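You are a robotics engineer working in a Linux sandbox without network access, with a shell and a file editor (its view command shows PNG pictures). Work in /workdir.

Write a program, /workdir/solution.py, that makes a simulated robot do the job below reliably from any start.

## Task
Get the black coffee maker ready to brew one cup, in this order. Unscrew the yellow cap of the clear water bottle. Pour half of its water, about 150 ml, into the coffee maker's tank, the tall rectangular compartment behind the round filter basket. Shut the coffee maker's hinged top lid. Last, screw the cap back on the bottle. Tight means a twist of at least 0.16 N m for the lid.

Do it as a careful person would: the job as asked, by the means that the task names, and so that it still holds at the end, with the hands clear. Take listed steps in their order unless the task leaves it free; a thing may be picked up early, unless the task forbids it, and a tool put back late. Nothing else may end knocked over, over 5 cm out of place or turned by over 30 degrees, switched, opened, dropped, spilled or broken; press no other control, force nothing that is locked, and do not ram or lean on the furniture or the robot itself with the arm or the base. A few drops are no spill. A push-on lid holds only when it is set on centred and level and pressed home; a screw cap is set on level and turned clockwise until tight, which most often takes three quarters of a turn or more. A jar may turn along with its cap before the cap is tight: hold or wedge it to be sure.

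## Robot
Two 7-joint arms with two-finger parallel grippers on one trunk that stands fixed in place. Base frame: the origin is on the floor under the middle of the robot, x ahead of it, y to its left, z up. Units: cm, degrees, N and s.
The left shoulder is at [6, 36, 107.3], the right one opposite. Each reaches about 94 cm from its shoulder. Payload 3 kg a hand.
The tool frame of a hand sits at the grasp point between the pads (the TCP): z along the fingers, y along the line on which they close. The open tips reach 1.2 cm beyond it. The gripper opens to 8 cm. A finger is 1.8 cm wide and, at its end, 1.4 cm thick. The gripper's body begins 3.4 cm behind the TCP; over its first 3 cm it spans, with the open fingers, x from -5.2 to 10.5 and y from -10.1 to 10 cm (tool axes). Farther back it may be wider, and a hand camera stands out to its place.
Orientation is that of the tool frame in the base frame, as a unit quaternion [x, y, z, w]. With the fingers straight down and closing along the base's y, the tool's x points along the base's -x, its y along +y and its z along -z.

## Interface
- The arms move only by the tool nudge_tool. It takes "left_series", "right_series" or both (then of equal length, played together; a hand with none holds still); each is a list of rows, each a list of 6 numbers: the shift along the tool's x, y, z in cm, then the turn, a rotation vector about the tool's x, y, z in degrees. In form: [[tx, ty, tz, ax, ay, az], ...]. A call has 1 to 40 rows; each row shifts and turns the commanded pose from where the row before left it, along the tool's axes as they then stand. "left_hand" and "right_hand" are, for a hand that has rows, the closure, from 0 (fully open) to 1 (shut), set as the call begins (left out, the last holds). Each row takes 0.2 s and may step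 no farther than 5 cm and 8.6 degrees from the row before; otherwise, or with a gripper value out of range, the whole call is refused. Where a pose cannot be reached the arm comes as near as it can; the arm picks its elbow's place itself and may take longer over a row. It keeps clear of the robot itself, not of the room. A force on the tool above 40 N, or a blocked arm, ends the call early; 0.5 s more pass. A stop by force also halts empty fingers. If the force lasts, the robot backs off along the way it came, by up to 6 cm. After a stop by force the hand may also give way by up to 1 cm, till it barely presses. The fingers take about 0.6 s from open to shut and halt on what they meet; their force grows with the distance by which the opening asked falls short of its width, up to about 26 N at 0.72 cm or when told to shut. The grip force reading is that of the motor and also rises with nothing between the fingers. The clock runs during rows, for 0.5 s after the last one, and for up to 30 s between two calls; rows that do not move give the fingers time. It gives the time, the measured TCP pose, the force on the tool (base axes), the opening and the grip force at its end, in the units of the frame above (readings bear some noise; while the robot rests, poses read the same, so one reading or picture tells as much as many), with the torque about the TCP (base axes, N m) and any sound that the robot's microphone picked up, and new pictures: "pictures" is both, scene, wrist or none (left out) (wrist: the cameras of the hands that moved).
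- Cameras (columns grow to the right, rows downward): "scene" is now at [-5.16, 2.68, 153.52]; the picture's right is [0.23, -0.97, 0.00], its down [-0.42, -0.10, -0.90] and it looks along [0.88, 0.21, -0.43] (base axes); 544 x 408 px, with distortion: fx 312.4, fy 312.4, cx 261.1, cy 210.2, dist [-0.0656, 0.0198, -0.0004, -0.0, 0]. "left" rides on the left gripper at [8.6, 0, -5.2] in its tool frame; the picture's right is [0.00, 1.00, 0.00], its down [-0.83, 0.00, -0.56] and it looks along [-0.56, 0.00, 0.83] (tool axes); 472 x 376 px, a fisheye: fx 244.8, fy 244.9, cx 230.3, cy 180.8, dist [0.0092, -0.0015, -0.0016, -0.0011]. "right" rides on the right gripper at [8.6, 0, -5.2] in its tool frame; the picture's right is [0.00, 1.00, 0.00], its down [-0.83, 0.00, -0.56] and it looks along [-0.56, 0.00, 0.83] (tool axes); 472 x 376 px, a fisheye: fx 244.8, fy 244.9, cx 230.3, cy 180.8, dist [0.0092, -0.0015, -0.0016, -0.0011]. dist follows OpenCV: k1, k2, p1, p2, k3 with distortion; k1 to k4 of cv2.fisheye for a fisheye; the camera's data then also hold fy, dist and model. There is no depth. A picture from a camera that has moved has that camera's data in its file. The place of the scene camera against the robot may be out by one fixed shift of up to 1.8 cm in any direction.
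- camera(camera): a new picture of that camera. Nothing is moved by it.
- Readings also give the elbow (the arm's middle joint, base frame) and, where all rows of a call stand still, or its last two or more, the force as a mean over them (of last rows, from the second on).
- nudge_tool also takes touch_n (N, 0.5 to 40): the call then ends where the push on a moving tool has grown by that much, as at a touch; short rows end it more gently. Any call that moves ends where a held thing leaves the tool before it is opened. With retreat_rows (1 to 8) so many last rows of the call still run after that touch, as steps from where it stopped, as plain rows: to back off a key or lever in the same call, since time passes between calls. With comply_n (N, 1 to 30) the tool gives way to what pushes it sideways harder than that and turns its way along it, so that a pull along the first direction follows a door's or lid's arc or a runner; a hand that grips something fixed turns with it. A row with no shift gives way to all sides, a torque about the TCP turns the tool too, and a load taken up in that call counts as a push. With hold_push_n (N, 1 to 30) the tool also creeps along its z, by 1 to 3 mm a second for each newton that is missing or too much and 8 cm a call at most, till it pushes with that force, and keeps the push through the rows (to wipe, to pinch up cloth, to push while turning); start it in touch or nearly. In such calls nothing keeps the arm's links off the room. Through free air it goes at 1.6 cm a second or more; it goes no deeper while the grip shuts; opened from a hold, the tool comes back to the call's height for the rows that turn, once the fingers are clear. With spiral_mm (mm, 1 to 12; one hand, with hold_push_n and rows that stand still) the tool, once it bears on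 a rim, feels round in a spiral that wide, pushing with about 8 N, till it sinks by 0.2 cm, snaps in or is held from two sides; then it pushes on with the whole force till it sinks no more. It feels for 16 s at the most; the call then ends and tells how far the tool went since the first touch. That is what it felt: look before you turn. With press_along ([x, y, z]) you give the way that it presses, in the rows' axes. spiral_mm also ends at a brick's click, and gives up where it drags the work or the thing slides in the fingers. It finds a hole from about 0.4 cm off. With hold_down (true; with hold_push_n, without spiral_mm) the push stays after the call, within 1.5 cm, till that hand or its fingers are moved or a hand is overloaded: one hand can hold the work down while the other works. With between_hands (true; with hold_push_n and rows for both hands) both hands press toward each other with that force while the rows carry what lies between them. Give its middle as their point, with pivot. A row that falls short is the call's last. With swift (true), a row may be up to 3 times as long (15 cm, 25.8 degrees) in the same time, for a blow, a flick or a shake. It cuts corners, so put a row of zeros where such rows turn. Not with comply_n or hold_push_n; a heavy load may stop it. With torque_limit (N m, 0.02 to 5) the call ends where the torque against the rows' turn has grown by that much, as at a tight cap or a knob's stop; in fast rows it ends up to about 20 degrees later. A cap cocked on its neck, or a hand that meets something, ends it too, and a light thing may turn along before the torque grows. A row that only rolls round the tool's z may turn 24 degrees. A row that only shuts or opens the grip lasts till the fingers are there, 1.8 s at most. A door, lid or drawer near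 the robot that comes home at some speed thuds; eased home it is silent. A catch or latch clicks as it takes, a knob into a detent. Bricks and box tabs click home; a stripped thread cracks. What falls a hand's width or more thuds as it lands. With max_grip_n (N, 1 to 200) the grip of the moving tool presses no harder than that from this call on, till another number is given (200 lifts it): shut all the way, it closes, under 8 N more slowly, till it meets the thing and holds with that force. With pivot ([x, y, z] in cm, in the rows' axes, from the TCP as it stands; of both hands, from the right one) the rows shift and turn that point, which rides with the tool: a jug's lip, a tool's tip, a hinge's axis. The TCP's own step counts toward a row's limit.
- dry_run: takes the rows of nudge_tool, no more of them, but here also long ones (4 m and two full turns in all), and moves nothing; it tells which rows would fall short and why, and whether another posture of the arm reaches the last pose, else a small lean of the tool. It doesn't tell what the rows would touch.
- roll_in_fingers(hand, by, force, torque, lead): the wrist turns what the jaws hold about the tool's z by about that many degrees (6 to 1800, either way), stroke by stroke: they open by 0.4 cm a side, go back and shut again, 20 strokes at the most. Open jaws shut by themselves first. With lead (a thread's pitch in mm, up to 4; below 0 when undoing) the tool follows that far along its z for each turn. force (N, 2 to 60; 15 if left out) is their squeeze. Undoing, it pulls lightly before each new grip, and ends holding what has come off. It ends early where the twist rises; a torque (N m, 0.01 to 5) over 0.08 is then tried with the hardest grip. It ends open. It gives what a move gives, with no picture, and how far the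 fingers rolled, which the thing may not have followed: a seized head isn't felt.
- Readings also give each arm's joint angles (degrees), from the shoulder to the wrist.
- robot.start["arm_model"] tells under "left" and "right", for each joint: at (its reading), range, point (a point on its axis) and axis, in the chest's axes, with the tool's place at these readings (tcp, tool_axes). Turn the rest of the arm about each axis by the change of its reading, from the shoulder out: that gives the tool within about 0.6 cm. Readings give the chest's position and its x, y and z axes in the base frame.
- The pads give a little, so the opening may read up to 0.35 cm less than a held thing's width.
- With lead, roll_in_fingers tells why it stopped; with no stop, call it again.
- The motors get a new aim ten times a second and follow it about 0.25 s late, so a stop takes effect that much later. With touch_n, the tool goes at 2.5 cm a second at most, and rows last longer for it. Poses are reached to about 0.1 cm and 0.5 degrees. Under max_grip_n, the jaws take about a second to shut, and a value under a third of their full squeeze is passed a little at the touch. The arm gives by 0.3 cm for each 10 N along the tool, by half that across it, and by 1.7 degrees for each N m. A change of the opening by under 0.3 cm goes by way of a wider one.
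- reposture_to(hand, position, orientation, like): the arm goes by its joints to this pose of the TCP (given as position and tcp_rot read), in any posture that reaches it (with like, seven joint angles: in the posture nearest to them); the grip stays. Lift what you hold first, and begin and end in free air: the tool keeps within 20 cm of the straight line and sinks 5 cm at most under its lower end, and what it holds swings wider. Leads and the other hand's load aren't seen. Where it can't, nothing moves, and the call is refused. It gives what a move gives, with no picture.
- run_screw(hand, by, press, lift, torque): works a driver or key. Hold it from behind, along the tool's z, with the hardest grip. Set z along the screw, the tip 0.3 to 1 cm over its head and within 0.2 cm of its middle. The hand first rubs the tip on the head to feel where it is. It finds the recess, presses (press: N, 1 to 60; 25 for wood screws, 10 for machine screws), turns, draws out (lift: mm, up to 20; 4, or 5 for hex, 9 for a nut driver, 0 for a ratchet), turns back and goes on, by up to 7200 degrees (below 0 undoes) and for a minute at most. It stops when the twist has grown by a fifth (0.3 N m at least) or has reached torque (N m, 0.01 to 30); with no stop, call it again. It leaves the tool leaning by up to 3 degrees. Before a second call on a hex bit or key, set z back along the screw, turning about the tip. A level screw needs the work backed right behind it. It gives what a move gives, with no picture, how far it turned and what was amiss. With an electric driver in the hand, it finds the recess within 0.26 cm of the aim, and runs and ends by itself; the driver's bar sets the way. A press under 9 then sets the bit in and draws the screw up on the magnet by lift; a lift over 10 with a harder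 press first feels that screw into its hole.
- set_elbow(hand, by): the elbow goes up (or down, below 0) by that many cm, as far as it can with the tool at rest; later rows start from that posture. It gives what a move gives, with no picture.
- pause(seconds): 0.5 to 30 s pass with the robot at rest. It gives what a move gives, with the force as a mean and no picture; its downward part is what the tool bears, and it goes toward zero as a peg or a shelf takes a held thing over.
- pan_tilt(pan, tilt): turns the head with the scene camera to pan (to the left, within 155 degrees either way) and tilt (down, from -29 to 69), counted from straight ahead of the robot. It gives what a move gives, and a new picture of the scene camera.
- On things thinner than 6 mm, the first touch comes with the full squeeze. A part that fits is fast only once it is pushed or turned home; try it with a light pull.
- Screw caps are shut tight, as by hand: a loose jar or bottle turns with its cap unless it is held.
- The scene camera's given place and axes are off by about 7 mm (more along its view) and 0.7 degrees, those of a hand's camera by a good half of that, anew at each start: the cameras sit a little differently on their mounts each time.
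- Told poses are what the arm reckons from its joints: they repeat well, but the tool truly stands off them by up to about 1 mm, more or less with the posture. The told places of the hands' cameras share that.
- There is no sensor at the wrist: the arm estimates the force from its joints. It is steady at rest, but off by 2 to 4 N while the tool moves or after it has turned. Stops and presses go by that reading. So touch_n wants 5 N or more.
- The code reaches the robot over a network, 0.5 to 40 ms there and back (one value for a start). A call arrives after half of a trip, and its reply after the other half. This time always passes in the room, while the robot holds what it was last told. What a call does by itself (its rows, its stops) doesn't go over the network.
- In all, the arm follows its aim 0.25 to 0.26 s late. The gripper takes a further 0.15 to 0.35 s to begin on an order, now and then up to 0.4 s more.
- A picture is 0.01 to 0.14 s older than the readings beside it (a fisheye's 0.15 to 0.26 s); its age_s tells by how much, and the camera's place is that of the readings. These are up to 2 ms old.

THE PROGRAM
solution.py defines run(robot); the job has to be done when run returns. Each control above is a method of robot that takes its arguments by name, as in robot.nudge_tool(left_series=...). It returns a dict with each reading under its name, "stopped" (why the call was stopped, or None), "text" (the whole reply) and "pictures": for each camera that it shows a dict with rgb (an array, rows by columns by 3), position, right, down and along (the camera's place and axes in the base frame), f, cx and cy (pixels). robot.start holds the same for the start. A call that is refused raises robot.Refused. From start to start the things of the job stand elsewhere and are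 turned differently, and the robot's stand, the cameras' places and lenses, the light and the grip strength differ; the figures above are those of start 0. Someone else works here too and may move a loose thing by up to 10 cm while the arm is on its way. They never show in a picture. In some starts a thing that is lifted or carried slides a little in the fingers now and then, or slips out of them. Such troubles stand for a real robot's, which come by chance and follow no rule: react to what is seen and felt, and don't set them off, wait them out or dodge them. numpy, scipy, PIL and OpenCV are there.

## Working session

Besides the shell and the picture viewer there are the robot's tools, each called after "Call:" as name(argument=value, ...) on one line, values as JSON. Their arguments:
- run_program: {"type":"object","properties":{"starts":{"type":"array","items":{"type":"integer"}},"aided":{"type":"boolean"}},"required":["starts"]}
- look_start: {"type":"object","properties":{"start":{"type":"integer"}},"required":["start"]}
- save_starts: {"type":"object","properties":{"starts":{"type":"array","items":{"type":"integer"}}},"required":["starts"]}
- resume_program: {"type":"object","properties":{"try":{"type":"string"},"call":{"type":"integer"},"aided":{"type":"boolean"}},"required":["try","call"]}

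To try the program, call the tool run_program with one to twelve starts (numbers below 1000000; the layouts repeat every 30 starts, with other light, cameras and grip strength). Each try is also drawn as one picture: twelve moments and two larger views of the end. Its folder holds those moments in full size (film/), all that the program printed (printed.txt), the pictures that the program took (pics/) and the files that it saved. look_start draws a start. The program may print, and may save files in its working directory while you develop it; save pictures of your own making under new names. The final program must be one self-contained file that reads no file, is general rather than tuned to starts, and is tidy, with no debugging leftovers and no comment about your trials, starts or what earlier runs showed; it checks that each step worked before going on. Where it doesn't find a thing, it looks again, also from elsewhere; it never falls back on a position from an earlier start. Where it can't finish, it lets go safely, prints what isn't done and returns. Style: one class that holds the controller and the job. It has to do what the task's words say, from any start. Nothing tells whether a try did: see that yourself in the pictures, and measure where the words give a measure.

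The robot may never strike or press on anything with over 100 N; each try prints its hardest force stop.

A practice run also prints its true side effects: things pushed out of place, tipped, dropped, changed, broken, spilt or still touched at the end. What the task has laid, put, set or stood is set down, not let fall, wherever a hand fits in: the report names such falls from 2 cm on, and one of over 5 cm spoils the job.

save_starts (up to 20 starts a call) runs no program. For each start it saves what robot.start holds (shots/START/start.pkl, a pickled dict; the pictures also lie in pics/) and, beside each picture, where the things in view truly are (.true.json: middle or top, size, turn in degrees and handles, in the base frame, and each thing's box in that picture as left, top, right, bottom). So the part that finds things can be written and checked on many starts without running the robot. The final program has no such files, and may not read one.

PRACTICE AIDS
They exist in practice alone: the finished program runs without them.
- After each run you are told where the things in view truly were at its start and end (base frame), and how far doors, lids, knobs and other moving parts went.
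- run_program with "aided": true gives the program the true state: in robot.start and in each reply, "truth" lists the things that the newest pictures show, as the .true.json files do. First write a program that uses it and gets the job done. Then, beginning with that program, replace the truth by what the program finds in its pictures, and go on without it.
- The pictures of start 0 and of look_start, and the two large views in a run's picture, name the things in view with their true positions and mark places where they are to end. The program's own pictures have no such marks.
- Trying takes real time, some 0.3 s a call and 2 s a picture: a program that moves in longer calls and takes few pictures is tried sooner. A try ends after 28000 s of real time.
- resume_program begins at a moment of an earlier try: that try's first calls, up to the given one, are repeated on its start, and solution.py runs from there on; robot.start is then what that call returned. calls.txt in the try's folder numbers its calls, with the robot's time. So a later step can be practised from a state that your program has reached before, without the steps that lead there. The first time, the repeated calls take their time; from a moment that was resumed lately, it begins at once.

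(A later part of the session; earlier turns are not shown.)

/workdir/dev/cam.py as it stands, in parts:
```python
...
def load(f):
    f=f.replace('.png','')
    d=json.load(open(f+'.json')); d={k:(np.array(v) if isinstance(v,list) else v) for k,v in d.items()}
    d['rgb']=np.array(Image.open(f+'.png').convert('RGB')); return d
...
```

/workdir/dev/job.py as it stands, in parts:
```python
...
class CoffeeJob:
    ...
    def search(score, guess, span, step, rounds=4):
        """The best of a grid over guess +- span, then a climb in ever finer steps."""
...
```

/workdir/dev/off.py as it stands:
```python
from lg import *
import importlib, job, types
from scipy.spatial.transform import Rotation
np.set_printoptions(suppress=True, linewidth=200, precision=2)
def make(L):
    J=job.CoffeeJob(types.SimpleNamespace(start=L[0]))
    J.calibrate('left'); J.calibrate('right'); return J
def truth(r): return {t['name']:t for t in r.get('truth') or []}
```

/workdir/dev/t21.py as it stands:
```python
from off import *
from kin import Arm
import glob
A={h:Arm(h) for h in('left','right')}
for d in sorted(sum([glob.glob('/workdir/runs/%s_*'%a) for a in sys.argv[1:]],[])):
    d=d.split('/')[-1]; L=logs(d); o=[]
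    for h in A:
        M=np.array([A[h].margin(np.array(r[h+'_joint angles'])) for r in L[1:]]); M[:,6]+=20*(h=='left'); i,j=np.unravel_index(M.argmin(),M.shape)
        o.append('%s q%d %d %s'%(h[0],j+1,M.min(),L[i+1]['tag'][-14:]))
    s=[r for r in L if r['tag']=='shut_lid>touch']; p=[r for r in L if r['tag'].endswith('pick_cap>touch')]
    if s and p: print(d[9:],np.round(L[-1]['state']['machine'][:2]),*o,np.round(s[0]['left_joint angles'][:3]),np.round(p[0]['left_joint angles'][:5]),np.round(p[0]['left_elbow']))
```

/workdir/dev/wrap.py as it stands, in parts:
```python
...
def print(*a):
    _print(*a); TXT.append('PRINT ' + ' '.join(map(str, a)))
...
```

```bash
cd /workdir/dev; python3 t21.py 019; python3 - <<'E'
import glob,re,numpy as np
out=[]
for f in sorted(glob.glob('../runs/01[1-9]*/trace.txt')):
    t=open(f).read()
    lv=re.findall(r'water_level -> (\S+)',t); nt=re.findall(r'next_tilt -> (\S+)',t)
    m=re.search(r'pour_half R .*?\n\s+slip -> (\S+)\n\d+ t\d+ pour_half R (.*)\n\d+ t\d+ pour_half R (.*)',t)
    if lv: print(f[8:-10],lv,nt[:-1],m and (m.group(1),m.group(2)[22:70]), re.findall(r'cap_depth -> (\S+)',t)[-2:]); out.append(lv[0])
a=np.array([float(x) for x in out if x!='None']); print(len(out),len(a),a.mean(),a.std(),np.sort(a))
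E
```

```text
20 [66.  7.] l q4 38 f>left_to_post r q4 26 e>stand_bottle [ 53.  -5. -17.] [55. 32. -9. 95.  6.] [ 21.  17. 130.]
23 [76.  7.] l q1 16 shut_lid r q2 39 d_bottle>touch [ 90.  27. -74.] [ 58.  50. -27.  68.  23.] [ 24.  13. 122.]
53 [76.  7.] l q1 16 shut_lid r q2 39 e>reach_bottle [ 92.  29. -78.] [ 63.  50. -33.  72.  28.] [ 23.  13. 123.]
59 [70.  7.] l q4 41 f>left_to_post r q4 36 e>stand_bottle [ 63.   2. -31.] [ 29.  40.  19.  84. -14.] [ 28.  21. 127.]
011_start101703 ['5.37'] ['91.20'] ('0.12', ' g6.26 F2') ['-0.05', '-0.15']
011_start152651 ['5.13'] ['91.20'] ('0.00', ' g6.34 F3') ['-0.05', '-0.05']
011_start19788 ['5.81', '5.63'] ['91.20', '91.55'] ('0.06', ' g6.24 F6') ['0.03', '0.03']
011_start232320 ['5.13'] ['91.20'] ('0.06', ' g6.35 F5') ['0.03', '0.23']
011_start298441 ['5.48'] ['91.20'] ('0.00', ' g6.15 F9') ['-0.07', '-0.05']
011_start389648 ['5.29'] ['91.20'] ('0.00', ' g6.32 F2') ['0.00', '0.00']
011_start395072 ['7.01', '6.67', '4.51'] ['91.20', '93.15', '92.69'] ('0.10', ' g6.15 F4') ['0.00', '0.15']
011_start471040 ['5.62'] ['91.20'] ('0.12', ' g6.30 F6') ['0.10', '0.05']
011_start540365 ['5.59'] ['91.20', '91.20'] ('0.08', ' g6.14 F4') ['-0.05', '0.20']
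011_start65685 ['5.22'] ['91.20'] ('0.08', ' g6.24 F4') ['-0.10', '-0.25']
011_start709264 ['5.40'] ['91.20'] ('0.06', ' g6.29 F5') ['0.00', '-0.07']
011_start88873 ['5.42'] ['91.20'] ('0.06', ' g6.25 F4') ['0.03', '-0.02']
012_start61 ['5.40'] ['91.20'] ('0.04', ' g6.16 F2 in[0.94 0.06 0.54] tilt91') ['0.03', '0.05']
012_start63 ['5.51'] ['91.20'] ('0.06', ' g6.24 F1 in[0.92 0.01 0.56] tilt91') ['0.03', '-0.05']
012_start66 ['5.32'] ['91.20'] ('0.08', ' g6.14 F5 in[0.75 0.03 1.13] tilt92') ['0.00', '-0.02']
012_start67 ['5.18'] ['91.20'] ('0.12', ' g6.32 F9 in[0.85 0.01 0.65] tilt92') ['-0.05', '-0.02']
012_start69 ['5.76', '5.08'] ['91.20', '91.48'] ('0.10', ' g6.15 F4 in[ 0.57 -0.05  0.95] tilt91') ['-0.10', '-0.10']
012_start72 ['5.47'] ['91.20'] ('0.10', ' g6.14 F8 in[0.95 0.04 0.64] tilt91') ['-0.05', '0.03']
012_start74 ['5.90', '5.32'] ['91.20', '91.67'] ('0.12', ' g6.21 F3 in[0.95 0.05 0.57] tilt91') ['-0.12', '-0.12']
012_start75 ['5.14'] ['91.20'] ('0.24', ' g6.19 F6 in[0.84 0.02 0.58] tilt91') ['-0.05', '-0.07']
012_start77 ['5.04'] ['91.20'] ('0.08', ' g6.29 F5 in[0.97 0.05 0.78] tilt92') ['None', 'None']
013_start103 ['5.28'] ['91.20'] ('0.14', ' g6.16 F5 in[1.09 0.01 0.37] tilt91') ['0.00', '0.03']
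013_start104 ['6.10', '5.49'] ['91.20', '89.29'] ('0.48', ' g6.16 F2 in[ 1.74 -0.1   0.89] tilt71') ['-0.02', '0.03']
013_start105 ['7.27', '5.87', '5.61'] ['91.20', '92.45', '92.88'] ('0.28', ' g6.21 F4 in[ 0.65 -0.05  0.58] tilt84') ['0.00', '0.03']
013_start135 ['5.39'] ['91.20', '91.20'] ('0.00', ' g6.14 F0 in[ 0.74 -0.06  0.47] tilt91') ['-0.02', '0.28']
013_start92 ['7.58', '7.17', '5.18'] ['91.20', '92.55', '91.20'] ('0.32', ' g6.33 F3 in[1.13 0.03 0.63] tilt84') ['0.00', '0.00']
013_start93 ['5.39'] ['91.20'] ('0.08', ' g6.25 F4 in[0.75 0.01 0.6 ] tilt91') ['0.05', '0.03']
013_start94 ['5.32'] ['91.20'] ('0.14', ' g6.28 F6 in[ 0.79 -0.    0.55] tilt91') ['-0.07', '0.03']
013_start95 ['6.93', '6.96', '6.22', '5.43'] ['91.20', '92.80', '94.68', '91.20'] ('0.18', ' g6.15 F3 in[0.85 0.   1.05] tilt89') ['0.03', '0.25']
013_start97 ['5.98', '5.21'] ['91.20', '91.20', '91.21'] ('0.22', " g6.14 F3 in[0.87 0.07 0.57] tilt91 {'stops so f") ['-0.02', '0.05']
013_start98 ['None', 'None', 'None', '5.15'] ['91.20', '90.13', '91.20', '91.20'] ('0.50', ' g6.15 F6 in[ 0.82 -0.    0.79] tilt62') ['-0.05', '0.28']
014_start122 ['5.41'] ['91.20'] ('0.04', ' g6.14 F2 in[ 0.79 -0.09  0.53] tilt91') ['0.00', '0.00']
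014_start123 ['5.45'] ['91.20'] ('0.10', ' g6.25 F9 in[0.99 0.04 0.56] tilt91') ['0.05', '0.08']
014_start124 ['6.10', '5.84', '5.61'] ['91.20', '91.21', '91.60'] ('0.24', ' g6.31 F6 in[0.9  0.01 0.4 ] tilt91') ['-0.02', '0.00']
014_start125 ['5.70'] ['91.20'] ('0.24', ' g6.14 F4 in[ 1.11 -0.09  0.65] tilt91') ['0.00', '0.00']
014_start127 ['None', 'None', '5.28'] ['91.20', '91.20', '90.77', '91.20'] ('0.42', ' g6.15 F4 in[0.9  0.03 0.83] tilt73') ['-0.02', '0.25']
014_start134 ['5.60'] ['91.20'] ('0.04', ' g6.24 F3 in[ 0.76 -0.11  0.45] tilt91') ['-0.07', '-0.07']
014_start136 ['5.50'] ['91.20'] ('0.04', ' g6.18 F3 in[1.03 0.04 0.33] tilt91') ['0.00', '-0.02']
014_start165 ['4.97'] ['91.20'] ('0.04', ' g6.22 F10 in[0.67 0.03 0.6 ] tilt92') ['0.03', '0.03']
015_start151 ['5.36'] ['91.20'] ('0.06', ' g6.16 F3 in[0.79 0.07 0.64] tilt91') ['0.08', '0.05']
015_start152 ['5.59'] ['91.20'] ('0.10', ' g6.19 F5 in[ 1.12 -0.03  0.55] tilt91') ['0.03', '0.03']
015_start156 ['5.70'] ['91.20'] ('0.14', ' g6.28 F4 in[0.72 0.02 0.54] tilt91') ['0.00', '0.03']
015_start158 ['5.45'] ['91.20'] ('0.04', ' g6.30 F3 in[1.06 0.03 0.68] tilt91') ['0.00', '0.00']
015_start159 ['5.38'] ['91.20', '91.20', '91.20'] ('0.04', ' g6.15 F8 in[0.92 0.05 0.78] tilt91') ['-0.02', '0.40']
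015_start163 ['5.67'] ['91.20'] ('0.08', ' g6.16 F4 in[ 0.85 -0.06  0.55] tilt91') ['0.00', '0.00']
019_start20 ['5.36'] ['91.20'] ('0.10', ' g6.26 F4 in[ 0.9  -0.03  0.74] tilt92') ['0.20', '0.25']
019_start23 ['5.24'] ['91.20'] ('0.08', ' g6.22 F4 in[0.87 0.02 0.73] tilt91') ['0.12', '0.12']
019_start53 ['5.36'] ['91.20'] ('0.02', ' g6.16 F6 in[ 1.15 -0.01  0.53] tilt92') ['0.20', '0.15']
019_start59 ['6.97', '4.97'] ['91.20', '90.77'] ('0.44', ' g6.16 F3 in[ 1.49 -0.03  0.62] tilt70') ['0.20', '0.25']
49 47 5.643404255319149 0.5808844195862567 [4.97 5.04 5.13 5.13 5.14 5.18 5.22 5.24 5.28 5.29 5.32 5.32 5.36 5.36
 5.36 5.37 5.38 5.39 5.39 5.4  5.4  5.41 5.42 5.45 5.45 5.47 5.48 5.5
 5.51 5.59 5.59 5.6  5.62 5.67 5.7  5.7  5.76 5.81 5.9  5.98 6.1  6.1
 6.93 6.97 7.01 7.27 7.58]
```

```bash
cd /workdir; cp dev/job.py solution.py; grep -nE "DEV|truth|open\(|pickle" solution.py; md5sum solution.py; python3 -c "
import random; random.seed(7)
s=[30*random.randrange(100,33000)+k for k in range(30)]; print(s[:10],s[10:20],s[20:])"
```

```text
6171f1269ecace5f0e59e3affb9e7312  solution.py
[639660, 299581, 779252, 97923, 145414, 188045, 721956, 117037, 425108, 76719] [171970, 855581, 825162, 140353, 476174, 181335, 837646, 119207, 246408, 441919] [124640, 782901, 100492, 437663, 94584, 264835, 572396, 827067, 286618, 234599]
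```

Call:
run_program(starts=[639660,299581,779252,97923,145414,188045,721956,117037,425108,76719])

```text
start 639660: the program ran to its end; ended at 305 s after 115 calls; force stops 0; side effects: none; picture: runs/020_start639660/film.png
truly, at the start (base frame, cm): water bottle middle [82.0, -9.4, 102.0], turned -166.0 degrees; coffee maker middle [70.9, 7.0, 106.6], turned -90.0 degrees; coffee maker lid middle [71.1, 16.7, 130.0], turned to 100.0 degrees (shut 0.0, open 100.0)
truly, at the end (base frame, cm): water bottle middle [81.8, -9.6, 102.0], turned -155.0 degrees; coffee maker middle [70.9, 7.0, 106.6], turned -90.0 degrees; coffee maker lid middle [71.1, 7.0, 122.7], turned to -0.0 degrees (shut 0.0, open 100.0); lid middle [81.8, -9.6, 112.4], turned -171.0 degrees; coffee maker plug middle [91.0, -7.0, 93.5], turned -90.0 degrees; coffee pot middle [65.4, 5.0, 102.7], turned -125.0 degrees; coffee maker cord middle [88.0, -2.5, 92.5]
truly, parts that move: coffee maker lid turns from 0 (shut) to 100 (open) degrees: 100 at the start, -0 to 100 on the way, -0 at the end; coffee maker switch turns from 0 (shut) to 16 (open) degrees: 0 at the start, 0 to 0 on the way, 0 at the end
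The water line shows about 153 ml poured.

start 299581: the program ran to its end; ended at 247 s after 86 calls; force stops 0; side effects: none; picture: runs/020_start299581/film.png
truly, at the start (base frame, cm): water bottle middle [78.8, -22.0, 102.0], turned 112.0 degrees; coffee maker middle [70.9, 12.0, 106.6], turned -90.0 degrees; coffee maker lid middle [71.1, 21.7, 130.0], turned to 100.0 degrees (shut 0.0, open 100.0)
truly, at the end (base frame, cm): water bottle middle [78.7, -21.9, 102.0], turned 111.0 degrees; coffee maker middle [70.9, 12.0, 106.6], turned -90.0 degrees; coffee maker lid middle [71.1, 12.0, 122.7], turned to -0.0 degrees (shut 0.0, open 100.0); lid middle [78.7, -21.9, 112.4], turned 101.0 degrees; coffee pot middle [65.4, 9.9, 102.7], turned -125.0 degrees
truly, parts that move: coffee maker lid turns from 0 (shut) to 100 (open) degrees: 100 at the start, -0 to 100 on the way, -0 at the end; coffee maker switch turns from 0 (shut) to 16 (open) degrees: 0 at the start, 0 to 0 on the way, 0 at the end
The water line shows about 148 ml poured.

start 779252: the program ran to its end; ended at 293 s after 105 calls; force stops 0; side effects: none; picture: runs/020_start779252/film.png
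truly, at the start (base frame, cm): water bottle middle [85.2, -24.8, 102.0], turned 81.0 degrees; coffee maker middle [70.9, 2.0, 106.6], turned -90.0 degrees; coffee maker lid middle [71.1, 11.7, 130.0], turned to 100.0 degrees (shut 0.0, open 100.0)
truly, at the end (base frame, cm): water bottle middle [85.1, -24.8, 102.0], turned 78.0 degrees; coffee maker middle [70.9, 2.0, 106.6], turned -90.0 degrees; coffee maker lid middle [71.1, 2.0, 122.7], turned to -0.0 degrees (shut 0.0, open 100.0); lid middle [85.1, -24.8, 112.4], turned 69.0 degrees; coffee maker plug middle [91.0, -12.1, 93.5], turned -89.0 degrees; coffee maker cord middle [84.8, -8.8, 93.1]; coffee pot middle [65.4, -0.1, 102.7], turned -125.0 degrees
truly, parts that move: coffee maker lid turns from 0 (shut) to 100 (open) degrees: 100 at the start, -0 to 100 on the way, -0 at the end; coffee maker switch turns from 0 (shut) to 16 (open) degrees: 0 at the start, 0 to 0 on the way, 0 at the end
The water line shows about 148 ml poured.

start 97923: the program ran to its end; ended at 255 s after 86 calls; force stops 0; side effects: none; picture: runs/020_start97923/film.png
truly, at the start (base frame, cm): water bottle middle [83.7, -26.8, 102.0], turned 71.0 degrees; coffee maker middle [70.9, 7.0, 106.6], turned -90.0 degrees; coffee maker lid middle [71.1, 16.7, 130.0], turned to 100.0 degrees (shut 0.0, open 100.0)
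truly, at the end (base frame, cm): water bottle middle [83.6, -26.7, 102.0], turned 71.0 degrees; coffee maker middle [70.9, 7.0, 106.6], turned -90.0 degrees; coffee maker lid middle [71.1, 7.0, 122.7], turned to -0.0 degrees (shut 0.0, open 100.0); lid middle [83.6, -26.7, 112.4], turned 65.0 degrees; coffee pot middle [65.4, 4.9, 102.7], turned -125.0 degrees
truly, parts that move: coffee maker lid turns from 0 (shut) to 100 (open) degrees: 100 at the start, -0 to 100 on the way, -0 at the end; coffee maker switch turns from 0 (shut) to 16 (open) degrees: 0 at the start, 0 to 0 on the way, 0 at the end
The water line shows about 153 ml poured.

start 145414: the program ran to its end; ended at 266 s after 89 calls; force stops 0; side effects: none; picture: runs/020_start145414/film.png
truly, at the start (base frame, cm): water bottle middle [55.1, -9.0, 102.0], turned -13.0 degrees; coffee maker middle [65.9, 12.0, 106.6], turned -90.0 degrees; coffee maker lid middle [66.1, 21.7, 130.0], turned to 100.0 degrees (shut 0.0, open 100.0); lid middle [55.1, -9.0, 112.4], turned -13.0 degrees
truly, at the end (base frame, cm): water bottle middle [55.2, -9.1, 102.0], turned -14.0 degrees; coffee maker middle [65.9, 12.0, 106.6], turned -90.0 degrees; coffee maker lid middle [66.1, 12.0, 122.7], turned to -0.0 degrees (shut 0.0, open 100.0); lid middle [55.2, -9.1, 112.4], turned 163.0 degrees; coffee pot middle [60.4, 9.9, 102.7], turned -125.0 degrees
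truly, parts that move: coffee maker lid turns from 0 (shut) to 100 (open) degrees: 100 at the start, -0 to 100 on the way, -0 at the end; coffee maker switch turns from 0 (shut) to 16 (open) degrees: 0 at the start, 0 to 0 on the way, 0 at the end
The water line shows about 149 ml poured.

start 188045: the program ran to its end; ended at 251 s after 86 calls; force stops 0; side effects: none; picture: runs/020_start188045/film.png
truly, at the start (base frame, cm): water bottle middle [58.1, -30.3, 102.0], turned 168.0 degrees; coffee maker middle [70.9, 2.0, 106.6], turned -90.0 degrees; coffee maker lid middle [71.1, 11.7, 130.0], turned to 100.0 degrees (shut 0.0, open 100.0)
truly, at the end (base frame, cm): water bottle middle [58.0, -30.3, 102.0], turned 167.0 degrees; coffee maker middle [70.9, 2.0, 106.6], turned -90.0 degrees; coffee maker lid middle [71.1, 2.0, 122.7], turned to -0.0 degrees (shut 0.0, open 100.0); lid middle [58.0, -30.3, 112.4], turned 162.0 degrees; coffee pot middle [65.4, -0.1, 102.7], turned -125.0 degrees
truly, parts that move: coffee maker lid turns from 0 (shut) to 100 (open) degrees: 100 at the start, -0 to 100 on the way, -0 at the end; coffee maker switch turns from 0 (shut) to 16 (open) degrees: 0 at the start, 0 to 0 on the way, 0 at the end
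The water line shows about 151 ml poured.

start 721956: the program ran to its end; ended at 267 s after 88 calls; force stops 0; side effects: none; picture: runs/020_start721956/film.png
truly, at the start (base frame, cm): water bottle middle [69.7, -15.5, 102.0], turned 36.0 degrees; coffee maker middle [65.9, 12.0, 106.6], turned -90.0 degrees; coffee maker lid middle [66.1, 21.7, 130.0], turned to 100.0 degrees (shut 0.0, open 100.0)
truly, at the end (base frame, cm): water bottle middle [69.8, -15.1, 102.0], turned 29.0 degrees; coffee maker middle [65.9, 12.0, 106.6], turned -90.0 degrees; coffee maker lid middle [66.1, 12.0, 122.7], turned to -0.0 degrees (shut 0.0, open 100.0); lid middle [69.8, -15.1, 112.4], turned 25.0 degrees; coffee pot middle [60.4, 10.0, 102.7], turned -125.0 degrees; coffee maker plug middle [86.0, -2.0, 93.5], turned -89.0 degrees
truly, parts that move: coffee maker lid turns from 0 (shut) to 100 (open) degrees: 100 at the start, -0 to 100 on the way, -0 at the end; coffee maker switch turns from 0 (shut) to 16 (open) degrees: 0 at the start, 0 to 0 on the way, 0 at the end
The water line shows about 146 ml poured.

start 117037: the program ran to its end; ended at 285 s after 98 calls; force stops 0; side effects: none; picture: runs/020_start117037/film.png
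truly, at the start (base frame, cm): water bottle middle [76.1, -22.2, 102.0], turned -140.0 degrees; coffee maker middle [70.9, 7.0, 106.6], turned -90.0 degrees; coffee maker lid middle [71.1, 16.7, 130.0], turned to 100.0 degrees (shut 0.0, open 100.0)
truly, at the end (base frame, cm): water bottle middle [76.0, -22.4, 102.0], turned -131.0 degrees; coffee maker middle [70.9, 7.0, 106.6], turned -90.0 degrees; coffee maker lid middle [71.1, 7.0, 122.7], turned to -0.0 degrees (shut 0.0, open 100.0); lid middle [76.0, -22.4, 112.4], turned -133.0 degrees; coffee pot middle [65.4, 4.9, 102.7], turned -125.0 degrees
truly, parts that move: coffee maker lid turns from 0 (shut) to 100 (open) degrees: 100 at the start, -0 to 100 on the way, -0 at the end; coffee maker switch turns from 0 (shut) to 16 (open) degrees: 0 at the start, 0 to 0 on the way, 0 at the end
The water line shows about 155 ml poured.

start 425108: the program ran to its end; ended at 251 s after 88 calls; force stops 0; side effects: none; picture: runs/020_start425108/film.png
truly, at the start (base frame, cm): water bottle middle [60.8, -21.9, 102.0], turned 44.0 degrees; coffee maker middle [70.9, 7.0, 106.6], turned -90.0 degrees; coffee maker lid middle [71.1, 16.7, 130.0], turned to 100.0 degrees (shut 0.0, open 100.0)
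truly, at the end (base frame, cm): water bottle middle [60.8, -22.0, 102.0], turned 44.0 degrees; coffee maker middle [70.9, 7.0, 106.6], turned -90.0 degrees; coffee maker lid middle [71.1, 7.0, 122.7], turned to -0.0 degrees (shut 0.0, open 100.0); lid middle [60.8, -22.0, 112.4], turned 39.0 degrees; coffee pot middle [65.4, 4.9, 102.7], turned -125.0 degrees
truly, parts that move: coffee maker lid turns from 0 (shut) to 100 (open) degrees: 100 at the start, -0 to 100 on the way, -0 at the end; coffee maker switch turns from 0 (shut) to 16 (open) degrees: 0 at the start, 0 to 0 on the way, 0 at the end
The water line shows about 147 ml poured.

start 76719: the program ran to its end; ended at 359 s after 129 calls; force stops 0; side effects: none; picture: runs/020_start76719/film.png
truly, at the start (base frame, cm): water bottle middle [64.2, -25.2, 102.0], turned 108.0 degrees; coffee maker middle [70.9, 12.0, 106.6], turned -90.0 degrees; coffee maker lid middle [71.1, 21.7, 130.0], turned to 100.0 degrees (shut 0.0, open 100.0); lid middle [64.2, -25.2, 112.4], turned 108.0 degrees
truly, at the end (base frame, cm): water bottle middle [63.7, -25.1, 102.0], turned 109.0 degrees; coffee maker middle [70.9, 12.0, 106.6], turned -90.0 degrees; coffee maker lid middle [71.1, 12.0, 122.7], turned to -0.0 degrees (shut 0.0, open 100.0); lid middle [63.7, -25.1, 112.4], turned -67.0 degrees; coffee pot middle [65.4, 10.0, 102.7], turned -125.0 degrees
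truly, parts that move: coffee maker lid turns from 0 (shut) to 100 (open) degrees: 100 at the start, -0 to 100 on the way, -0 at the end; coffee maker switch turns from 0 (shut) to 16 (open) degrees: 0 at the start, 0 to 0 on the way, 0 at the end
The water line shows about 140 ml poured.
```

```bash
cd /workdir; python3 - <<'E'
import json,glob,pickle
for f in glob.glob('shots/0/**/*.true.json',recursive=True)+glob.glob('shots/30/**/*.true.json',recursive=True):
    T=json.load(open(f)); T=T if isinstance(T,list) else T.get('things',T)
    print(f,[(t['name'],t['centre']) for t in T if 'cord' in t['name']])
for d in glob.glob('runs/*_start*'):
    n=int(d.split('start')[1])
    if n%30==0:
        try: L=pickle.load(open(d+'/log.pkl','rb'))
        except Exception: continue
        c=[(round(r['time_s']),t['centre']) for r in L for t in (r.get('truth') or []) if 'cord' in t['name']]
        print(d,c[:1],c[-1:])
E
```

```text
shots/0/pics/000_scene.true.json []
shots/0/pics/000_right.true.json []
shots/0/pics/000_left.true.json []
runs/008_start0 [(10, [88.0, -2.5, 92.5])] [(170, [88.0, -2.5, 92.5])]
runs/009_start0 [(12, [88.0, -2.5, 92.5])] [(282, [88.0, -2.5, 92.5])]
runs/011_start232320 [] []
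```

Call:
run_program(starts=[171970,855581,825162,140353,476174,181335,837646,119207,246408,441919])

```text
start 171970: the program ran to its end; ended at 281 s after 89 calls; force stops 0; side effects: none; picture: runs/021_start171970/film.png
truly, at the start (base frame, cm): water bottle middle [86.3, -16.4, 102.0], turned -108.0 degrees; coffee maker middle [65.9, 7.0, 106.6], turned -90.0 degrees; coffee maker lid middle [66.1, 16.7, 130.0], turned to 100.0 degrees (shut 0.0, open 100.0)
truly, at the end (base frame, cm): water bottle middle [86.3, -16.1, 102.0], turned -108.0 degrees; coffee maker middle [65.9, 7.0, 106.6], turned -90.0 degrees; coffee maker lid middle [66.1, 7.0, 122.7], turned to -0.0 degrees (shut 0.0, open 100.0); lid middle [86.3, -16.1, 112.4], turned 66.0 degrees; coffee maker plug middle [86.0, -7.1, 93.5], turned -89.0 degrees; coffee maker cord middle [79.8, -3.8, 93.1]; coffee pot middle [60.4, 4.9, 102.7], turned -125.0 degrees
truly, parts that move: coffee maker lid turns from 0 (shut) to 100 (open) degrees: 100 at the start, -0 to 100 on the way, -0 at the end; coffee maker switch turns from 0 (shut) to 16 (open) degrees: 0 at the start, 0 to 0 on the way, 0 at the end
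The water line shows about 162 ml poured.

start 855581: the program ran to its end; ended at 257 s after 88 calls; force stops 0; side effects: none; picture: runs/021_start855581/film.png
truly, at the start (base frame, cm): water bottle middle [83.2, -6.6, 102.0], turned -76.0 degrees; coffee maker middle [70.9, 7.0, 106.6], turned -90.0 degrees; coffee maker lid middle [71.1, 16.7, 130.0], turned to 100.0 degrees (shut 0.0, open 100.0)
truly, at the end (base frame, cm): water bottle middle [83.1, -6.6, 102.0], turned -76.0 degrees; coffee maker middle [70.9, 7.0, 106.6], turned -90.0 degrees; coffee maker lid middle [71.1, 7.0, 122.7], turned to -0.0 degrees (shut 0.0, open 100.0); lid middle [83.1, -6.6, 112.4], turned -81.0 degrees; coffee maker plug middle [91.1, -7.1, 93.5], turned -93.0 degrees; coffee maker cord middle [87.6, -1.8, 95.8]; coffee pot middle [65.4, 4.9, 102.7], turned -125.0 degrees
truly, parts that move: coffee maker lid turns from 0 (shut) to 100 (open) degrees: 100 at the start, -0 to 100 on the way, -0 at the end; coffee maker switch turns from 0 (shut) to 16 (open) degrees: 0 at the start, 0 to 0 on the way, 0 at the end
The water line shows about 144 ml poured.

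start 825162: the program ran to its end; ended at 311 s after 108 calls; force stops 0; side effects: none; picture: runs/021_start825162/film.png
truly, at the start (base frame, cm): water bottle middle [83.8, -21.3, 102.0], turned -103.0 degrees; coffee maker middle [70.9, 7.0, 106.6], turned -90.0 degrees; coffee maker lid middle [71.1, 16.7, 130.0], turned to 100.0 degrees (shut 0.0, open 100.0)
truly, at the end (base frame, cm): water bottle middle [83.6, -21.4, 102.0], turned -100.0 degrees; coffee maker middle [70.9, 7.0, 106.6], turned -90.0 degrees; coffee maker lid middle [71.1, 7.0, 122.7], turned to -0.0 degrees (shut 0.0, open 100.0); lid middle [83.6, -21.4, 112.4], turned -111.0 degrees; coffee maker plug middle [91.0, -7.1, 93.5], turned -89.0 degrees; coffee pot middle [65.4, 4.9, 102.7], turned -125.0 degrees; coffee maker cord middle [84.8, -3.8, 93.1]
truly, parts that move: coffee maker lid turns from 0 (shut) to 100 (open) degrees: 100 at the start, -0 to 100 on the way, -0 at the end; coffee maker switch turns from 0 (shut) to 16 (open) degrees: 0 at the start, 0 to 0 on the way, 0 at the end
The water line shows about 150 ml poured.

start 140353: the program ran to its end; ended at 288 s after 91 calls; force stops 0; side effects: none; picture: runs/021_start140353/film.png
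truly, at the start (base frame, cm): water bottle middle [80.5, -13.7, 102.0], turned -68.0 degrees; coffee maker middle [70.9, 7.0, 106.6], turned -90.0 degrees; coffee maker lid middle [71.1, 16.7, 130.0], turned to 100.0 degrees (shut 0.0, open 100.0)
truly, at the end (base frame, cm): water bottle middle [80.4, -13.5, 102.0], turned -67.0 degrees; coffee maker middle [70.9, 7.0, 106.6], turned -90.0 degrees; coffee maker lid middle [71.1, 7.0, 122.7], turned to -0.0 degrees (shut 0.0, open 100.0); lid middle [80.4, -13.5, 112.4], turned 106.0 degrees; coffee maker plug middle [91.0, -7.0, 93.5], turned -89.0 degrees; coffee maker cord middle [84.8, -3.8, 93.1]; coffee pot middle [65.4, 5.0, 102.7], turned -125.0 degrees
truly, parts that move: coffee maker lid turns from 0 (shut) to 100 (open) degrees: 100 at the start, -0 to 100 on the way, -0 at the end; coffee maker switch turns from 0 (shut) to 16 (open) degrees: 0 at the start, 0 to 0 on the way, 0 at the end
The water line shows about 158 ml poured.

start 476174: the program ran to its end; ended at 276 s after 87 calls; force stops 0; side effects: none; picture: runs/021_start476174/film.png
truly, at the start (base frame, cm): water bottle middle [75.9, -9.1, 102.0], turned -84.0 degrees; coffee maker middle [65.9, 12.0, 106.6], turned -90.0 degrees; coffee maker lid middle [66.1, 21.7, 130.0], turned to 100.0 degrees (shut 0.0, open 100.0)
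truly, at the end (base frame, cm): water bottle middle [76.1, -9.0, 102.0], turned -90.0 degrees; coffee maker middle [65.9, 12.0, 106.6], turned -90.0 degrees; coffee maker lid middle [66.1, 12.0, 122.7], turned to -0.0 degrees (shut 0.0, open 100.0); lid middle [76.1, -9.0, 112.4], turned 87.0 degrees; coffee maker plug middle [86.0, -2.0, 93.5], turned -89.0 degrees; coffee maker cord middle [79.8, 1.2, 93.1]; coffee pot middle [60.4, 10.0, 102.7], turned -125.0 degrees
truly, parts that move: coffee maker lid turns from 0 (shut) to 100 (open) degrees: 100 at the start, -0 to 100 on the way, -0 at the end; coffee maker switch turns from 0 (shut) to 16 (open) degrees: 0 at the start, 0 to 0 on the way, 0 at the end
The water line shows about 152 ml poured.

start 181335: the program ran to its end; ended at 279 s after 94 calls; force stops 0; side effects: none; picture: runs/021_start181335/film.png
truly, at the start (base frame, cm): water bottle middle [84.0, -27.7, 102.0], turned 131.0 degrees; coffee maker middle [75.9, 7.0, 106.6], turned -90.0 degrees; coffee maker lid middle [76.1, 16.7, 130.0], turned to 100.0 degrees (shut 0.0, open 100.0)
truly, at the end (base frame, cm): water bottle middle [83.9, -27.7, 102.0], turned 136.0 degrees; coffee maker middle [75.9, 7.0, 106.6], turned -90.0 degrees; coffee maker lid middle [76.1, 7.0, 122.7], turned to -0.0 degrees (shut 0.0, open 100.0); lid middle [83.9, -27.7, 112.4], turned -58.0 degrees; coffee pot middle [70.4, 4.9, 102.7], turned -125.0 degrees
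truly, parts that move: coffee maker lid turns from 0 (shut) to 100 (open) degrees: 100 at the start, -0 to 100 on the way, -0 at the end; coffee maker switch turns from 0 (shut) to 16 (open) degrees: 0 at the start, 0 to 0 on the way, 0 at the end
The water line shows about 158 ml poured.

start 837646: the program ran to its end; ended at 279 s after 94 calls; force stops 0; side effects: none; picture: runs/021_start837646/film.png
truly, at the start (base frame, cm): water bottle middle [83.9, -15.3, 102.0], turned -118.0 degrees; coffee maker middle [70.9, 12.0, 106.6], turned -90.0 degrees; coffee maker lid middle [71.1, 21.7, 130.0], turned to 100.0 degrees (shut 0.0, open 100.0)
truly, at the end (base frame, cm): water bottle middle [83.9, -15.4, 102.0], turned -124.0 degrees; coffee maker middle [70.9, 12.0, 106.6], turned -90.0 degrees; coffee maker lid middle [71.1, 12.0, 122.7], turned to -0.0 degrees (shut 0.0, open 100.0); lid middle [83.9, -15.4, 112.4], turned 50.0 degrees; coffee maker plug middle [91.0, -2.0, 93.5], turned -89.0 degrees; coffee maker cord middle [84.8, 1.2, 93.1]; coffee pot middle [65.4, 10.0, 102.7], turned -125.0 degrees
truly, parts that move: coffee maker lid turns from 0 (shut) to 100 (open) degrees: 100 at the start, -0 to 100 on the way, -0 at the end; coffee maker switch turns from 0 (shut) to 16 (open) degrees: 0 at the start, 0 to 0 on the way, 0 at the end
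The water line shows about 156 ml poured.

start 119207: the program ran to its end; ended at 303 s after 114 calls; force stops 0; side effects: none; picture: runs/021_start119207/film.png
truly, at the start (base frame, cm): water bottle middle [76.8, -25.7, 102.0], turned 27.0 degrees; coffee maker middle [70.9, 7.0, 106.6], turned -90.0 degrees; coffee maker lid middle [71.1, 16.7, 130.0], turned to 100.0 degrees (shut 0.0, open 100.0)
truly, at the end (base frame, cm): water bottle middle [76.7, -25.6, 102.0], turned 18.0 degrees; coffee maker middle [70.9, 7.0, 106.6], turned -90.0 degrees; coffee maker lid middle [71.1, 7.0, 122.7], turned to -0.0 degrees (shut 0.0, open 100.0); lid middle [76.7, -25.6, 112.4], turned 18.0 degrees; coffee pot middle [65.4, 5.0, 102.7], turned -125.0 degrees
truly, parts that move: coffee maker lid turns from 0 (shut) to 100 (open) degrees: 100 at the start, -0 to 100 on the way, -0 at the end; coffee maker switch turns from 0 (shut) to 16 (open) degrees: 0 at the start, 0 to 0 on the way, 0 at the end
The water line shows about 152 ml poured.

start 246408: the program ran to its end; ended at 277 s after 91 calls; force stops 0; side effects: none; picture: runs/021_start246408/film.png
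truly, at the start (base frame, cm): water bottle middle [58.7, -8.0, 102.0], turned 163.0 degrees; coffee maker middle [70.9, 12.0, 106.6], turned -90.0 degrees; coffee maker lid middle [71.1, 21.7, 130.0], turned to 100.0 degrees (shut 0.0, open 100.0); lid middle [58.7, -8.0, 112.4], turned 163.0 degrees
truly, at the end (base frame, cm): water bottle middle [58.8, -7.6, 102.0], turned 159.0 degrees; coffee maker middle [70.9, 12.0, 106.6], turned -90.0 degrees; coffee maker lid middle [71.1, 12.0, 122.7], turned to -0.0 degrees (shut 0.0, open 100.0); lid middle [58.8, -7.6, 112.4], turned -26.0 degrees; coffee pot middle [65.4, 9.9, 102.7], turned -125.0 degrees
truly, parts that move: coffee maker lid turns from 0 (shut) to 100 (open) degrees: 100 at the start, -0 to 100 on the way, -0 at the end; coffee maker switch turns from 0 (shut) to 16 (open) degrees: 0 at the start, 0 to 0 on the way, 0 at the end
The water line shows about 161 ml poured.

start 441919: the program ran to its end; ended at 295 s after 103 calls; force stops 0; side effects: none; picture: runs/021_start441919/film.png
truly, at the start (base frame, cm): water bottle middle [84.6, -9.6, 102.0], turned -86.0 degrees; coffee maker middle [70.9, 12.0, 106.6], turned -90.0 degrees; coffee maker lid middle [71.1, 21.7, 130.0], turned to 100.0 degrees (shut 0.0, open 100.0)
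truly, at the end (base frame, cm): water bottle middle [84.3, -9.7, 102.0], turned -92.0 degrees; coffee maker middle [70.9, 12.0, 106.6], turned -90.0 degrees; coffee maker lid middle [71.1, 12.0, 122.7], turned to -0.0 degrees (shut 0.0, open 100.0); lid middle [84.3, -9.7, 112.4], turned 84.0 degrees; coffee maker plug middle [91.0, -2.1, 93.5], turned -89.0 degrees; coffee maker cord middle [84.8, 1.2, 93.1]; coffee pot middle [65.4, 9.9, 102.7], turned -125.0 degrees
truly, parts that move: coffee maker lid turns from 0 (shut) to 100 (open) degrees: 100 at the start, -0 to 100 on the way, -0 at the end; coffee maker switch turns from 0 (shut) to 16 (open) degrees: 0 at the start, 0 to 0 on the way, 0 at the end
The water line shows about 149 ml poured.
```

Call:
run_program(starts=[124640,782901,100492,437663,94584,264835,572396,827067,286618,234599])

```text
start 124640: the program ran to its end; ended at 252 s after 89 calls; force stops 0; side effects: none; picture: runs/022_start124640/film.png
truly, at the start (base frame, cm): water bottle middle [57.1, -14.2, 102.0], turned 87.0 degrees; coffee maker middle [65.9, 7.0, 106.6], turned -90.0 degrees; coffee maker lid middle [66.1, 16.7, 130.0], turned to 100.0 degrees (shut 0.0, open 100.0); lid middle [57.1, -14.2, 112.4], turned 87.0 degrees
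truly, at the end (base frame, cm): water bottle middle [57.3, -14.1, 102.0], turned 89.0 degrees; coffee maker middle [65.9, 7.0, 106.6], turned -90.0 degrees; coffee maker lid middle [66.1, 7.0, 122.7], turned to -0.0 degrees (shut 0.0, open 100.0); lid middle [57.3, -14.1, 112.4], turned 84.0 degrees; coffee pot middle [60.4, 4.9, 102.7], turned -125.0 degrees
truly, parts that move: coffee maker lid turns from 0 (shut) to 100 (open) degrees: 100 at the start, -0 to 100 on the way, -0 at the end; coffee maker switch turns from 0 (shut) to 16 (open) degrees: 0 at the start, 0 to 0 on the way, 0 at the end
The water line shows about 141 ml poured.

start 782901: the program ran to its end; ended at 257 s after 93 calls; force stops 0; side effects: none; picture: runs/022_start782901/film.png
truly, at the start (base frame, cm): water bottle middle [65.4, -18.2, 102.0], turned -159.0 degrees; coffee maker middle [70.9, 7.0, 106.6], turned -90.0 degrees; coffee maker lid middle [71.1, 16.7, 130.0], turned to 100.0 degrees (shut 0.0, open 100.0); lid middle [65.4, -18.2, 112.4], turned -159.0 degrees
truly, at the end (base frame, cm): water bottle middle [65.6, -18.1, 102.0], turned -158.0 degrees; coffee maker middle [70.7, 6.9, 106.6], turned -91.0 degrees; coffee maker lid middle [71.0, 6.8, 122.7], turned to -0.0 degrees (shut 0.0, open 100.0); lid middle [65.6, -18.1, 112.4], turned -163.0 degrees; coffee pot middle [65.2, 4.9, 102.7], turned -126.0 degrees
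truly, parts that move: coffee maker lid turns from 0 (shut) to 100 (open) degrees: 100 at the start, -0 to 100 on the way, -0 at the end; coffee maker switch turns from 0 (shut) to 16 (open) degrees: 0 at the start, 0 to 0 on the way, 0 at the end
The water line shows about 145 ml poured.

start 100492: the program ran to its end; ended at 258 s after 87 calls; force stops 0; side effects: none; picture: runs/022_start100492/film.png
truly, at the start (base frame, cm): water bottle middle [87.3, -24.9, 102.0], turned 169.0 degrees; coffee maker middle [70.9, 7.0, 106.6], turned -90.0 degrees; coffee maker lid middle [71.1, 16.7, 130.0], turned to 100.0 degrees (shut 0.0, open 100.0)
truly, at the end (base frame, cm): water bottle middle [87.4, -24.8, 102.0], turned 167.0 degrees; coffee maker middle [70.9, 7.0, 106.6], turned -90.0 degrees; coffee maker lid middle [71.1, 7.0, 122.7], turned to -0.0 degrees (shut 0.0, open 100.0); lid middle [87.4, -24.8, 112.4], turned 162.0 degrees; coffee maker plug middle [91.0, -7.1, 93.5], turned -89.0 degrees; coffee pot middle [65.4, 4.9, 102.7], turned -125.0 degrees
truly, parts that move: coffee maker lid turns from 0 (shut) to 100 (open) degrees: 100 at the start, -0 to 100 on the way, -0 at the end; coffee maker switch turns from 0 (shut) to 16 (open) degrees: 0 at the start, 0 to 0 on the way, -0 at the end
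The water line shows about 153 ml poured.

start 437663: the program ran to its end; ended at 255 s after 87 calls; force stops 0; side effects: none; picture: runs/022_start437663/film.png
truly, at the start (base frame, cm): water bottle middle [95.9, -27.6, 102.0], turned 87.0 degrees; coffee maker middle [75.9, 7.0, 106.6], turned -90.0 degrees; coffee maker lid middle [76.1, 16.7, 130.0], turned to 100.0 degrees (shut 0.0, open 100.0)
truly, at the end (base frame, cm): water bottle middle [96.0, -27.5, 102.0], turned 82.0 degrees; coffee maker middle [75.9, 7.0, 106.6], turned -90.0 degrees; coffee maker lid middle [76.1, 7.0, 122.7], turned to -0.0 degrees (shut 0.0, open 100.0); lid middle [96.0, -27.5, 112.4], turned 73.0 degrees; coffee maker plug middle [96.0, -7.1, 93.5], turned -89.0 degrees; coffee pot middle [70.4, 4.9, 102.7], turned -125.0 degrees; coffee maker cord middle [89.8, -3.8, 93.1]
truly, parts that move: coffee maker lid turns from 0 (shut) to 100 (open) degrees: 100 at the start, -0 to 100 on the way, -0 at the end; coffee maker switch turns from 0 (shut) to 16 (open) degrees: 0 at the start, 0 to 0 on the way, -0 at the end
The water line shows about 141 ml poured.

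start 94584: the program ran to its end; ended at 314 s after 118 calls; force stops 0; side effects: none; picture: runs/022_start94584/film.png
truly, at the start (base frame, cm): water bottle middle [86.8, -27.6, 102.0], turned 152.0 degrees; coffee maker middle [75.9, 7.0, 106.6], turned -90.0 degrees; coffee maker lid middle [76.1, 16.7, 130.0], turned to 100.0 degrees (shut 0.0, open 100.0)
truly, at the end (base frame, cm): water bottle middle [86.8, -27.5, 102.0], turned 156.0 degrees; coffee maker middle [75.9, 7.0, 106.6], turned -90.0 degrees; coffee maker lid middle [76.1, 7.0, 122.7], turned to -0.0 degrees (shut 0.0, open 100.0); lid middle [86.8, -27.5, 112.4], turned 146.0 degrees; coffee pot middle [70.4, 4.9, 102.7], turned -125.0 degrees
truly, parts that move: coffee maker lid turns from 0 (shut) to 100 (open) degrees: 100 at the start, -0 to 100 on the way, -0 at the end; coffee maker switch turns from 0 (shut) to 16 (open) degrees: 0 at the start, 0 to 0 on the way, 0 at the end
The water line shows about 143 ml poured.

start 264835: the program ran to its end; ended at 278 s after 98 calls; force stops 0; side effects: none; picture: runs/022_start264835/film.png
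truly, at the start (base frame, cm): water bottle middle [58.9, -32.2, 102.0], turned 17.0 degrees; coffee maker middle [70.9, 2.0, 106.6], turned -90.0 degrees; coffee maker lid middle [71.1, 11.7, 130.0], turned to 100.0 degrees (shut 0.0, open 100.0); lid middle [58.9, -32.2, 112.4], turned 17.0 degrees
truly, at the end (base frame, cm): water bottle middle [58.9, -32.1, 102.0], turned 14.0 degrees; coffee maker middle [70.9, 2.0, 106.6], turned -90.0 degrees; coffee maker lid middle [71.1, 2.0, 122.7], turned to -0.0 degrees (shut 0.0, open 100.0); lid middle [58.9, -32.1, 112.4], turned 10.0 degrees; coffee pot middle [65.4, 0.0, 102.7], turned -125.0 degrees
truly, parts that move: coffee maker lid turns from 0 (shut) to 100 (open) degrees: 100 at the start, -0 to 100 on the way, -0 at the end; coffee maker switch turns from 0 (shut) to 16 (open) degrees: 0 at the start, 0 to 0 on the way, 0 at the end
The water line shows about 142 ml poured.

start 572396: the program ran to its end; ended at 262 s after 89 calls; force stops 0; side effects: none; picture: runs/022_start572396/film.png
truly, at the start (base frame, cm): water bottle middle [52.1, -17.7, 102.0], turned 128.0 degrees; coffee maker middle [65.9, 7.0, 106.6], turned -90.0 degrees; coffee maker lid middle [66.1, 16.7, 130.0], turned to 100.0 degrees (shut 0.0, open 100.0); lid middle [52.1, -17.7, 112.4], turned 128.0 degrees
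truly, at the end (base frame, cm): water bottle middle [52.1, -17.5, 102.0], turned 123.0 degrees; coffee maker middle [65.9, 7.0, 106.6], turned -90.0 degrees; coffee maker lid middle [66.1, 7.0, 122.7], turned to -0.0 degrees (shut 0.0, open 100.0); lid middle [52.1, -17.5, 112.4], turned 118.0 degrees; coffee pot middle [60.4, 4.9, 102.7], turned -125.0 degrees
truly, parts that move: coffee maker lid turns from 0 (shut) to 100 (open) degrees: 100 at the start, -0 to 100 on the way, -0 at the end; coffee maker switch turns from 0 (shut) to 16 (open) degrees: 0 at the start, 0 to 0 on the way, 0 at the end
The water line shows about 163 ml poured.

start 827067: the program ran to its end; ended at 247 s after 86 calls; force stops 0; side effects: none; picture: runs/022_start827067/film.png
truly, at the start (base frame, cm): water bottle middle [73.9, -37.7, 102.0], turned -15.0 degrees; coffee maker middle [75.9, 2.0, 106.6], turned -90.0 degrees; coffee maker lid middle [76.1, 11.7, 130.0], turned to 100.0 degrees (shut 0.0, open 100.0)
truly, at the end (base frame, cm): water bottle middle [73.9, -37.4, 102.0], turned -20.0 degrees; coffee maker middle [75.9, 2.0, 106.6], turned -90.0 degrees; coffee maker lid middle [76.1, 2.0, 122.7], turned to -0.0 degrees (shut 0.0, open 100.0); lid middle [73.9, -37.4, 112.4], turned -26.0 degrees; coffee pot middle [70.4, 0.0, 102.7], turned -125.0 degrees
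truly, parts that move: coffee maker lid turns from 0 (shut) to 100 (open) degrees: 100 at the start, -0 to 100 on the way, -0 at the end; coffee maker switch turns from 0 (shut) to 16 (open) degrees: 0 at the start, 0 to 0 on the way, 0 at the end
The water line shows about 155 ml poured.

start 286618: the program ran to its end; ended at 250 s after 87 calls; force stops 0; side effects: none; picture: runs/022_start286618/film.png
truly, at the start (base frame, cm): water bottle middle [74.5, -26.5, 102.0], turned 46.0 degrees; coffee maker middle [75.9, 7.0, 106.6], turned -90.0 degrees; coffee maker lid middle [76.1, 16.7, 130.0], turned to 100.0 degrees (shut 0.0, open 100.0)
truly, at the end (base frame, cm): water bottle middle [74.5, -26.5, 102.0], turned 47.0 degrees; coffee maker middle [75.9, 7.0, 106.6], turned -90.0 degrees; coffee maker lid middle [76.1, 7.0, 122.7], turned to -0.0 degrees (shut 0.0, open 100.0); lid middle [74.5, -26.5, 112.4], turned 45.0 degrees; coffee pot middle [70.4, 4.9, 102.7], turned -125.0 degrees
truly, parts that move: coffee maker lid turns from 0 (shut) to 100 (open) degrees: 100 at the start, -0 to 100 on the way, -0 at the end; coffee maker switch turns from 0 (shut) to 16 (open) degrees: 0 at the start, 0 to 0 on the way, 0 at the end
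The water line shows about 151 ml poured.

start 234599: the program ran to its end; ended at 256 s after 88 calls; force stops 0; side effects: none; picture: runs/022_start234599/film.png
truly, at the start (base frame, cm): water bottle middle [87.6, -14.7, 102.0], turned 135.0 degrees; coffee maker middle [70.9, 7.0, 106.6], turned -90.0 degrees; coffee maker lid middle [71.1, 16.7, 130.0], turned to 100.0 degrees (shut 0.0, open 100.0)
truly, at the end (base frame, cm): water bottle middle [87.5, -14.6, 102.0], turned 135.0 degrees; coffee maker middle [70.9, 7.0, 106.6], turned -90.0 degrees; coffee maker lid middle [71.1, 7.0, 122.7], turned to -0.0 degrees (shut 0.0, open 100.0); lid middle [87.5, -14.6, 112.4], turned 133.0 degrees; coffee maker plug middle [91.0, -7.1, 93.5], turned -89.0 degrees; coffee maker cord middle [84.8, -3.8, 93.1]; coffee pot middle [65.4, 4.9, 102.7], turned -125.0 degrees
truly, parts that move: coffee maker lid turns from 0 (shut) to 100 (open) degrees: 100 at the start, -0 to 100 on the way, -0 at the end; coffee maker switch turns from 0 (shut) to 16 (open) degrees: 0 at the start, 0 to 0 on the way, 0 at the end
The water line shows about 151 ml poured.
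```

```bash
cd /workdir; md5sum solution.py; python3 - <<'E'
import glob,cv2,numpy as np,re,json
A=[];B=[]
for d in sorted(glob.glob('runs/02[012]_*')):
    ml=re.findall(r'about (\d+)',open(d+'/printed.txt').read())[-1]
    f=cv2.imread(d+'/film.png')[600:1000,53:586]; f=cv2.resize(f,(320,240),interpolation=cv2.INTER_AREA)
    cv2.putText(f,d.split('start')[1],(4,16),0,0.55,(255,255,0),2); A.append(f)
    p=sorted(glob.glob(d+'/pics/*_right.png'))[-2]
    g=cv2.resize(cv2.imread(p)[0:300,120:350],(190,248),interpolation=cv2.INTER_AREA)[::-1,::-1].copy()
    cv2.putText(g,d.split('start')[1]+' '+ml,(4,16),0,0.55,(255,0,0),2); B.append(g)
cv2.imwrite('/tmp/ends.png',np.vstack([np.hstack(A[i:i+6]) for i in range(0,30,6)]))
cv2.imwrite('/tmp/levels.png',np.vstack([np.hstack(B[i:i+10]) for i in range(0,30,10)]))
E
```

```text
6171f1269ecace5f0e59e3affb9e7312  solution.py
```

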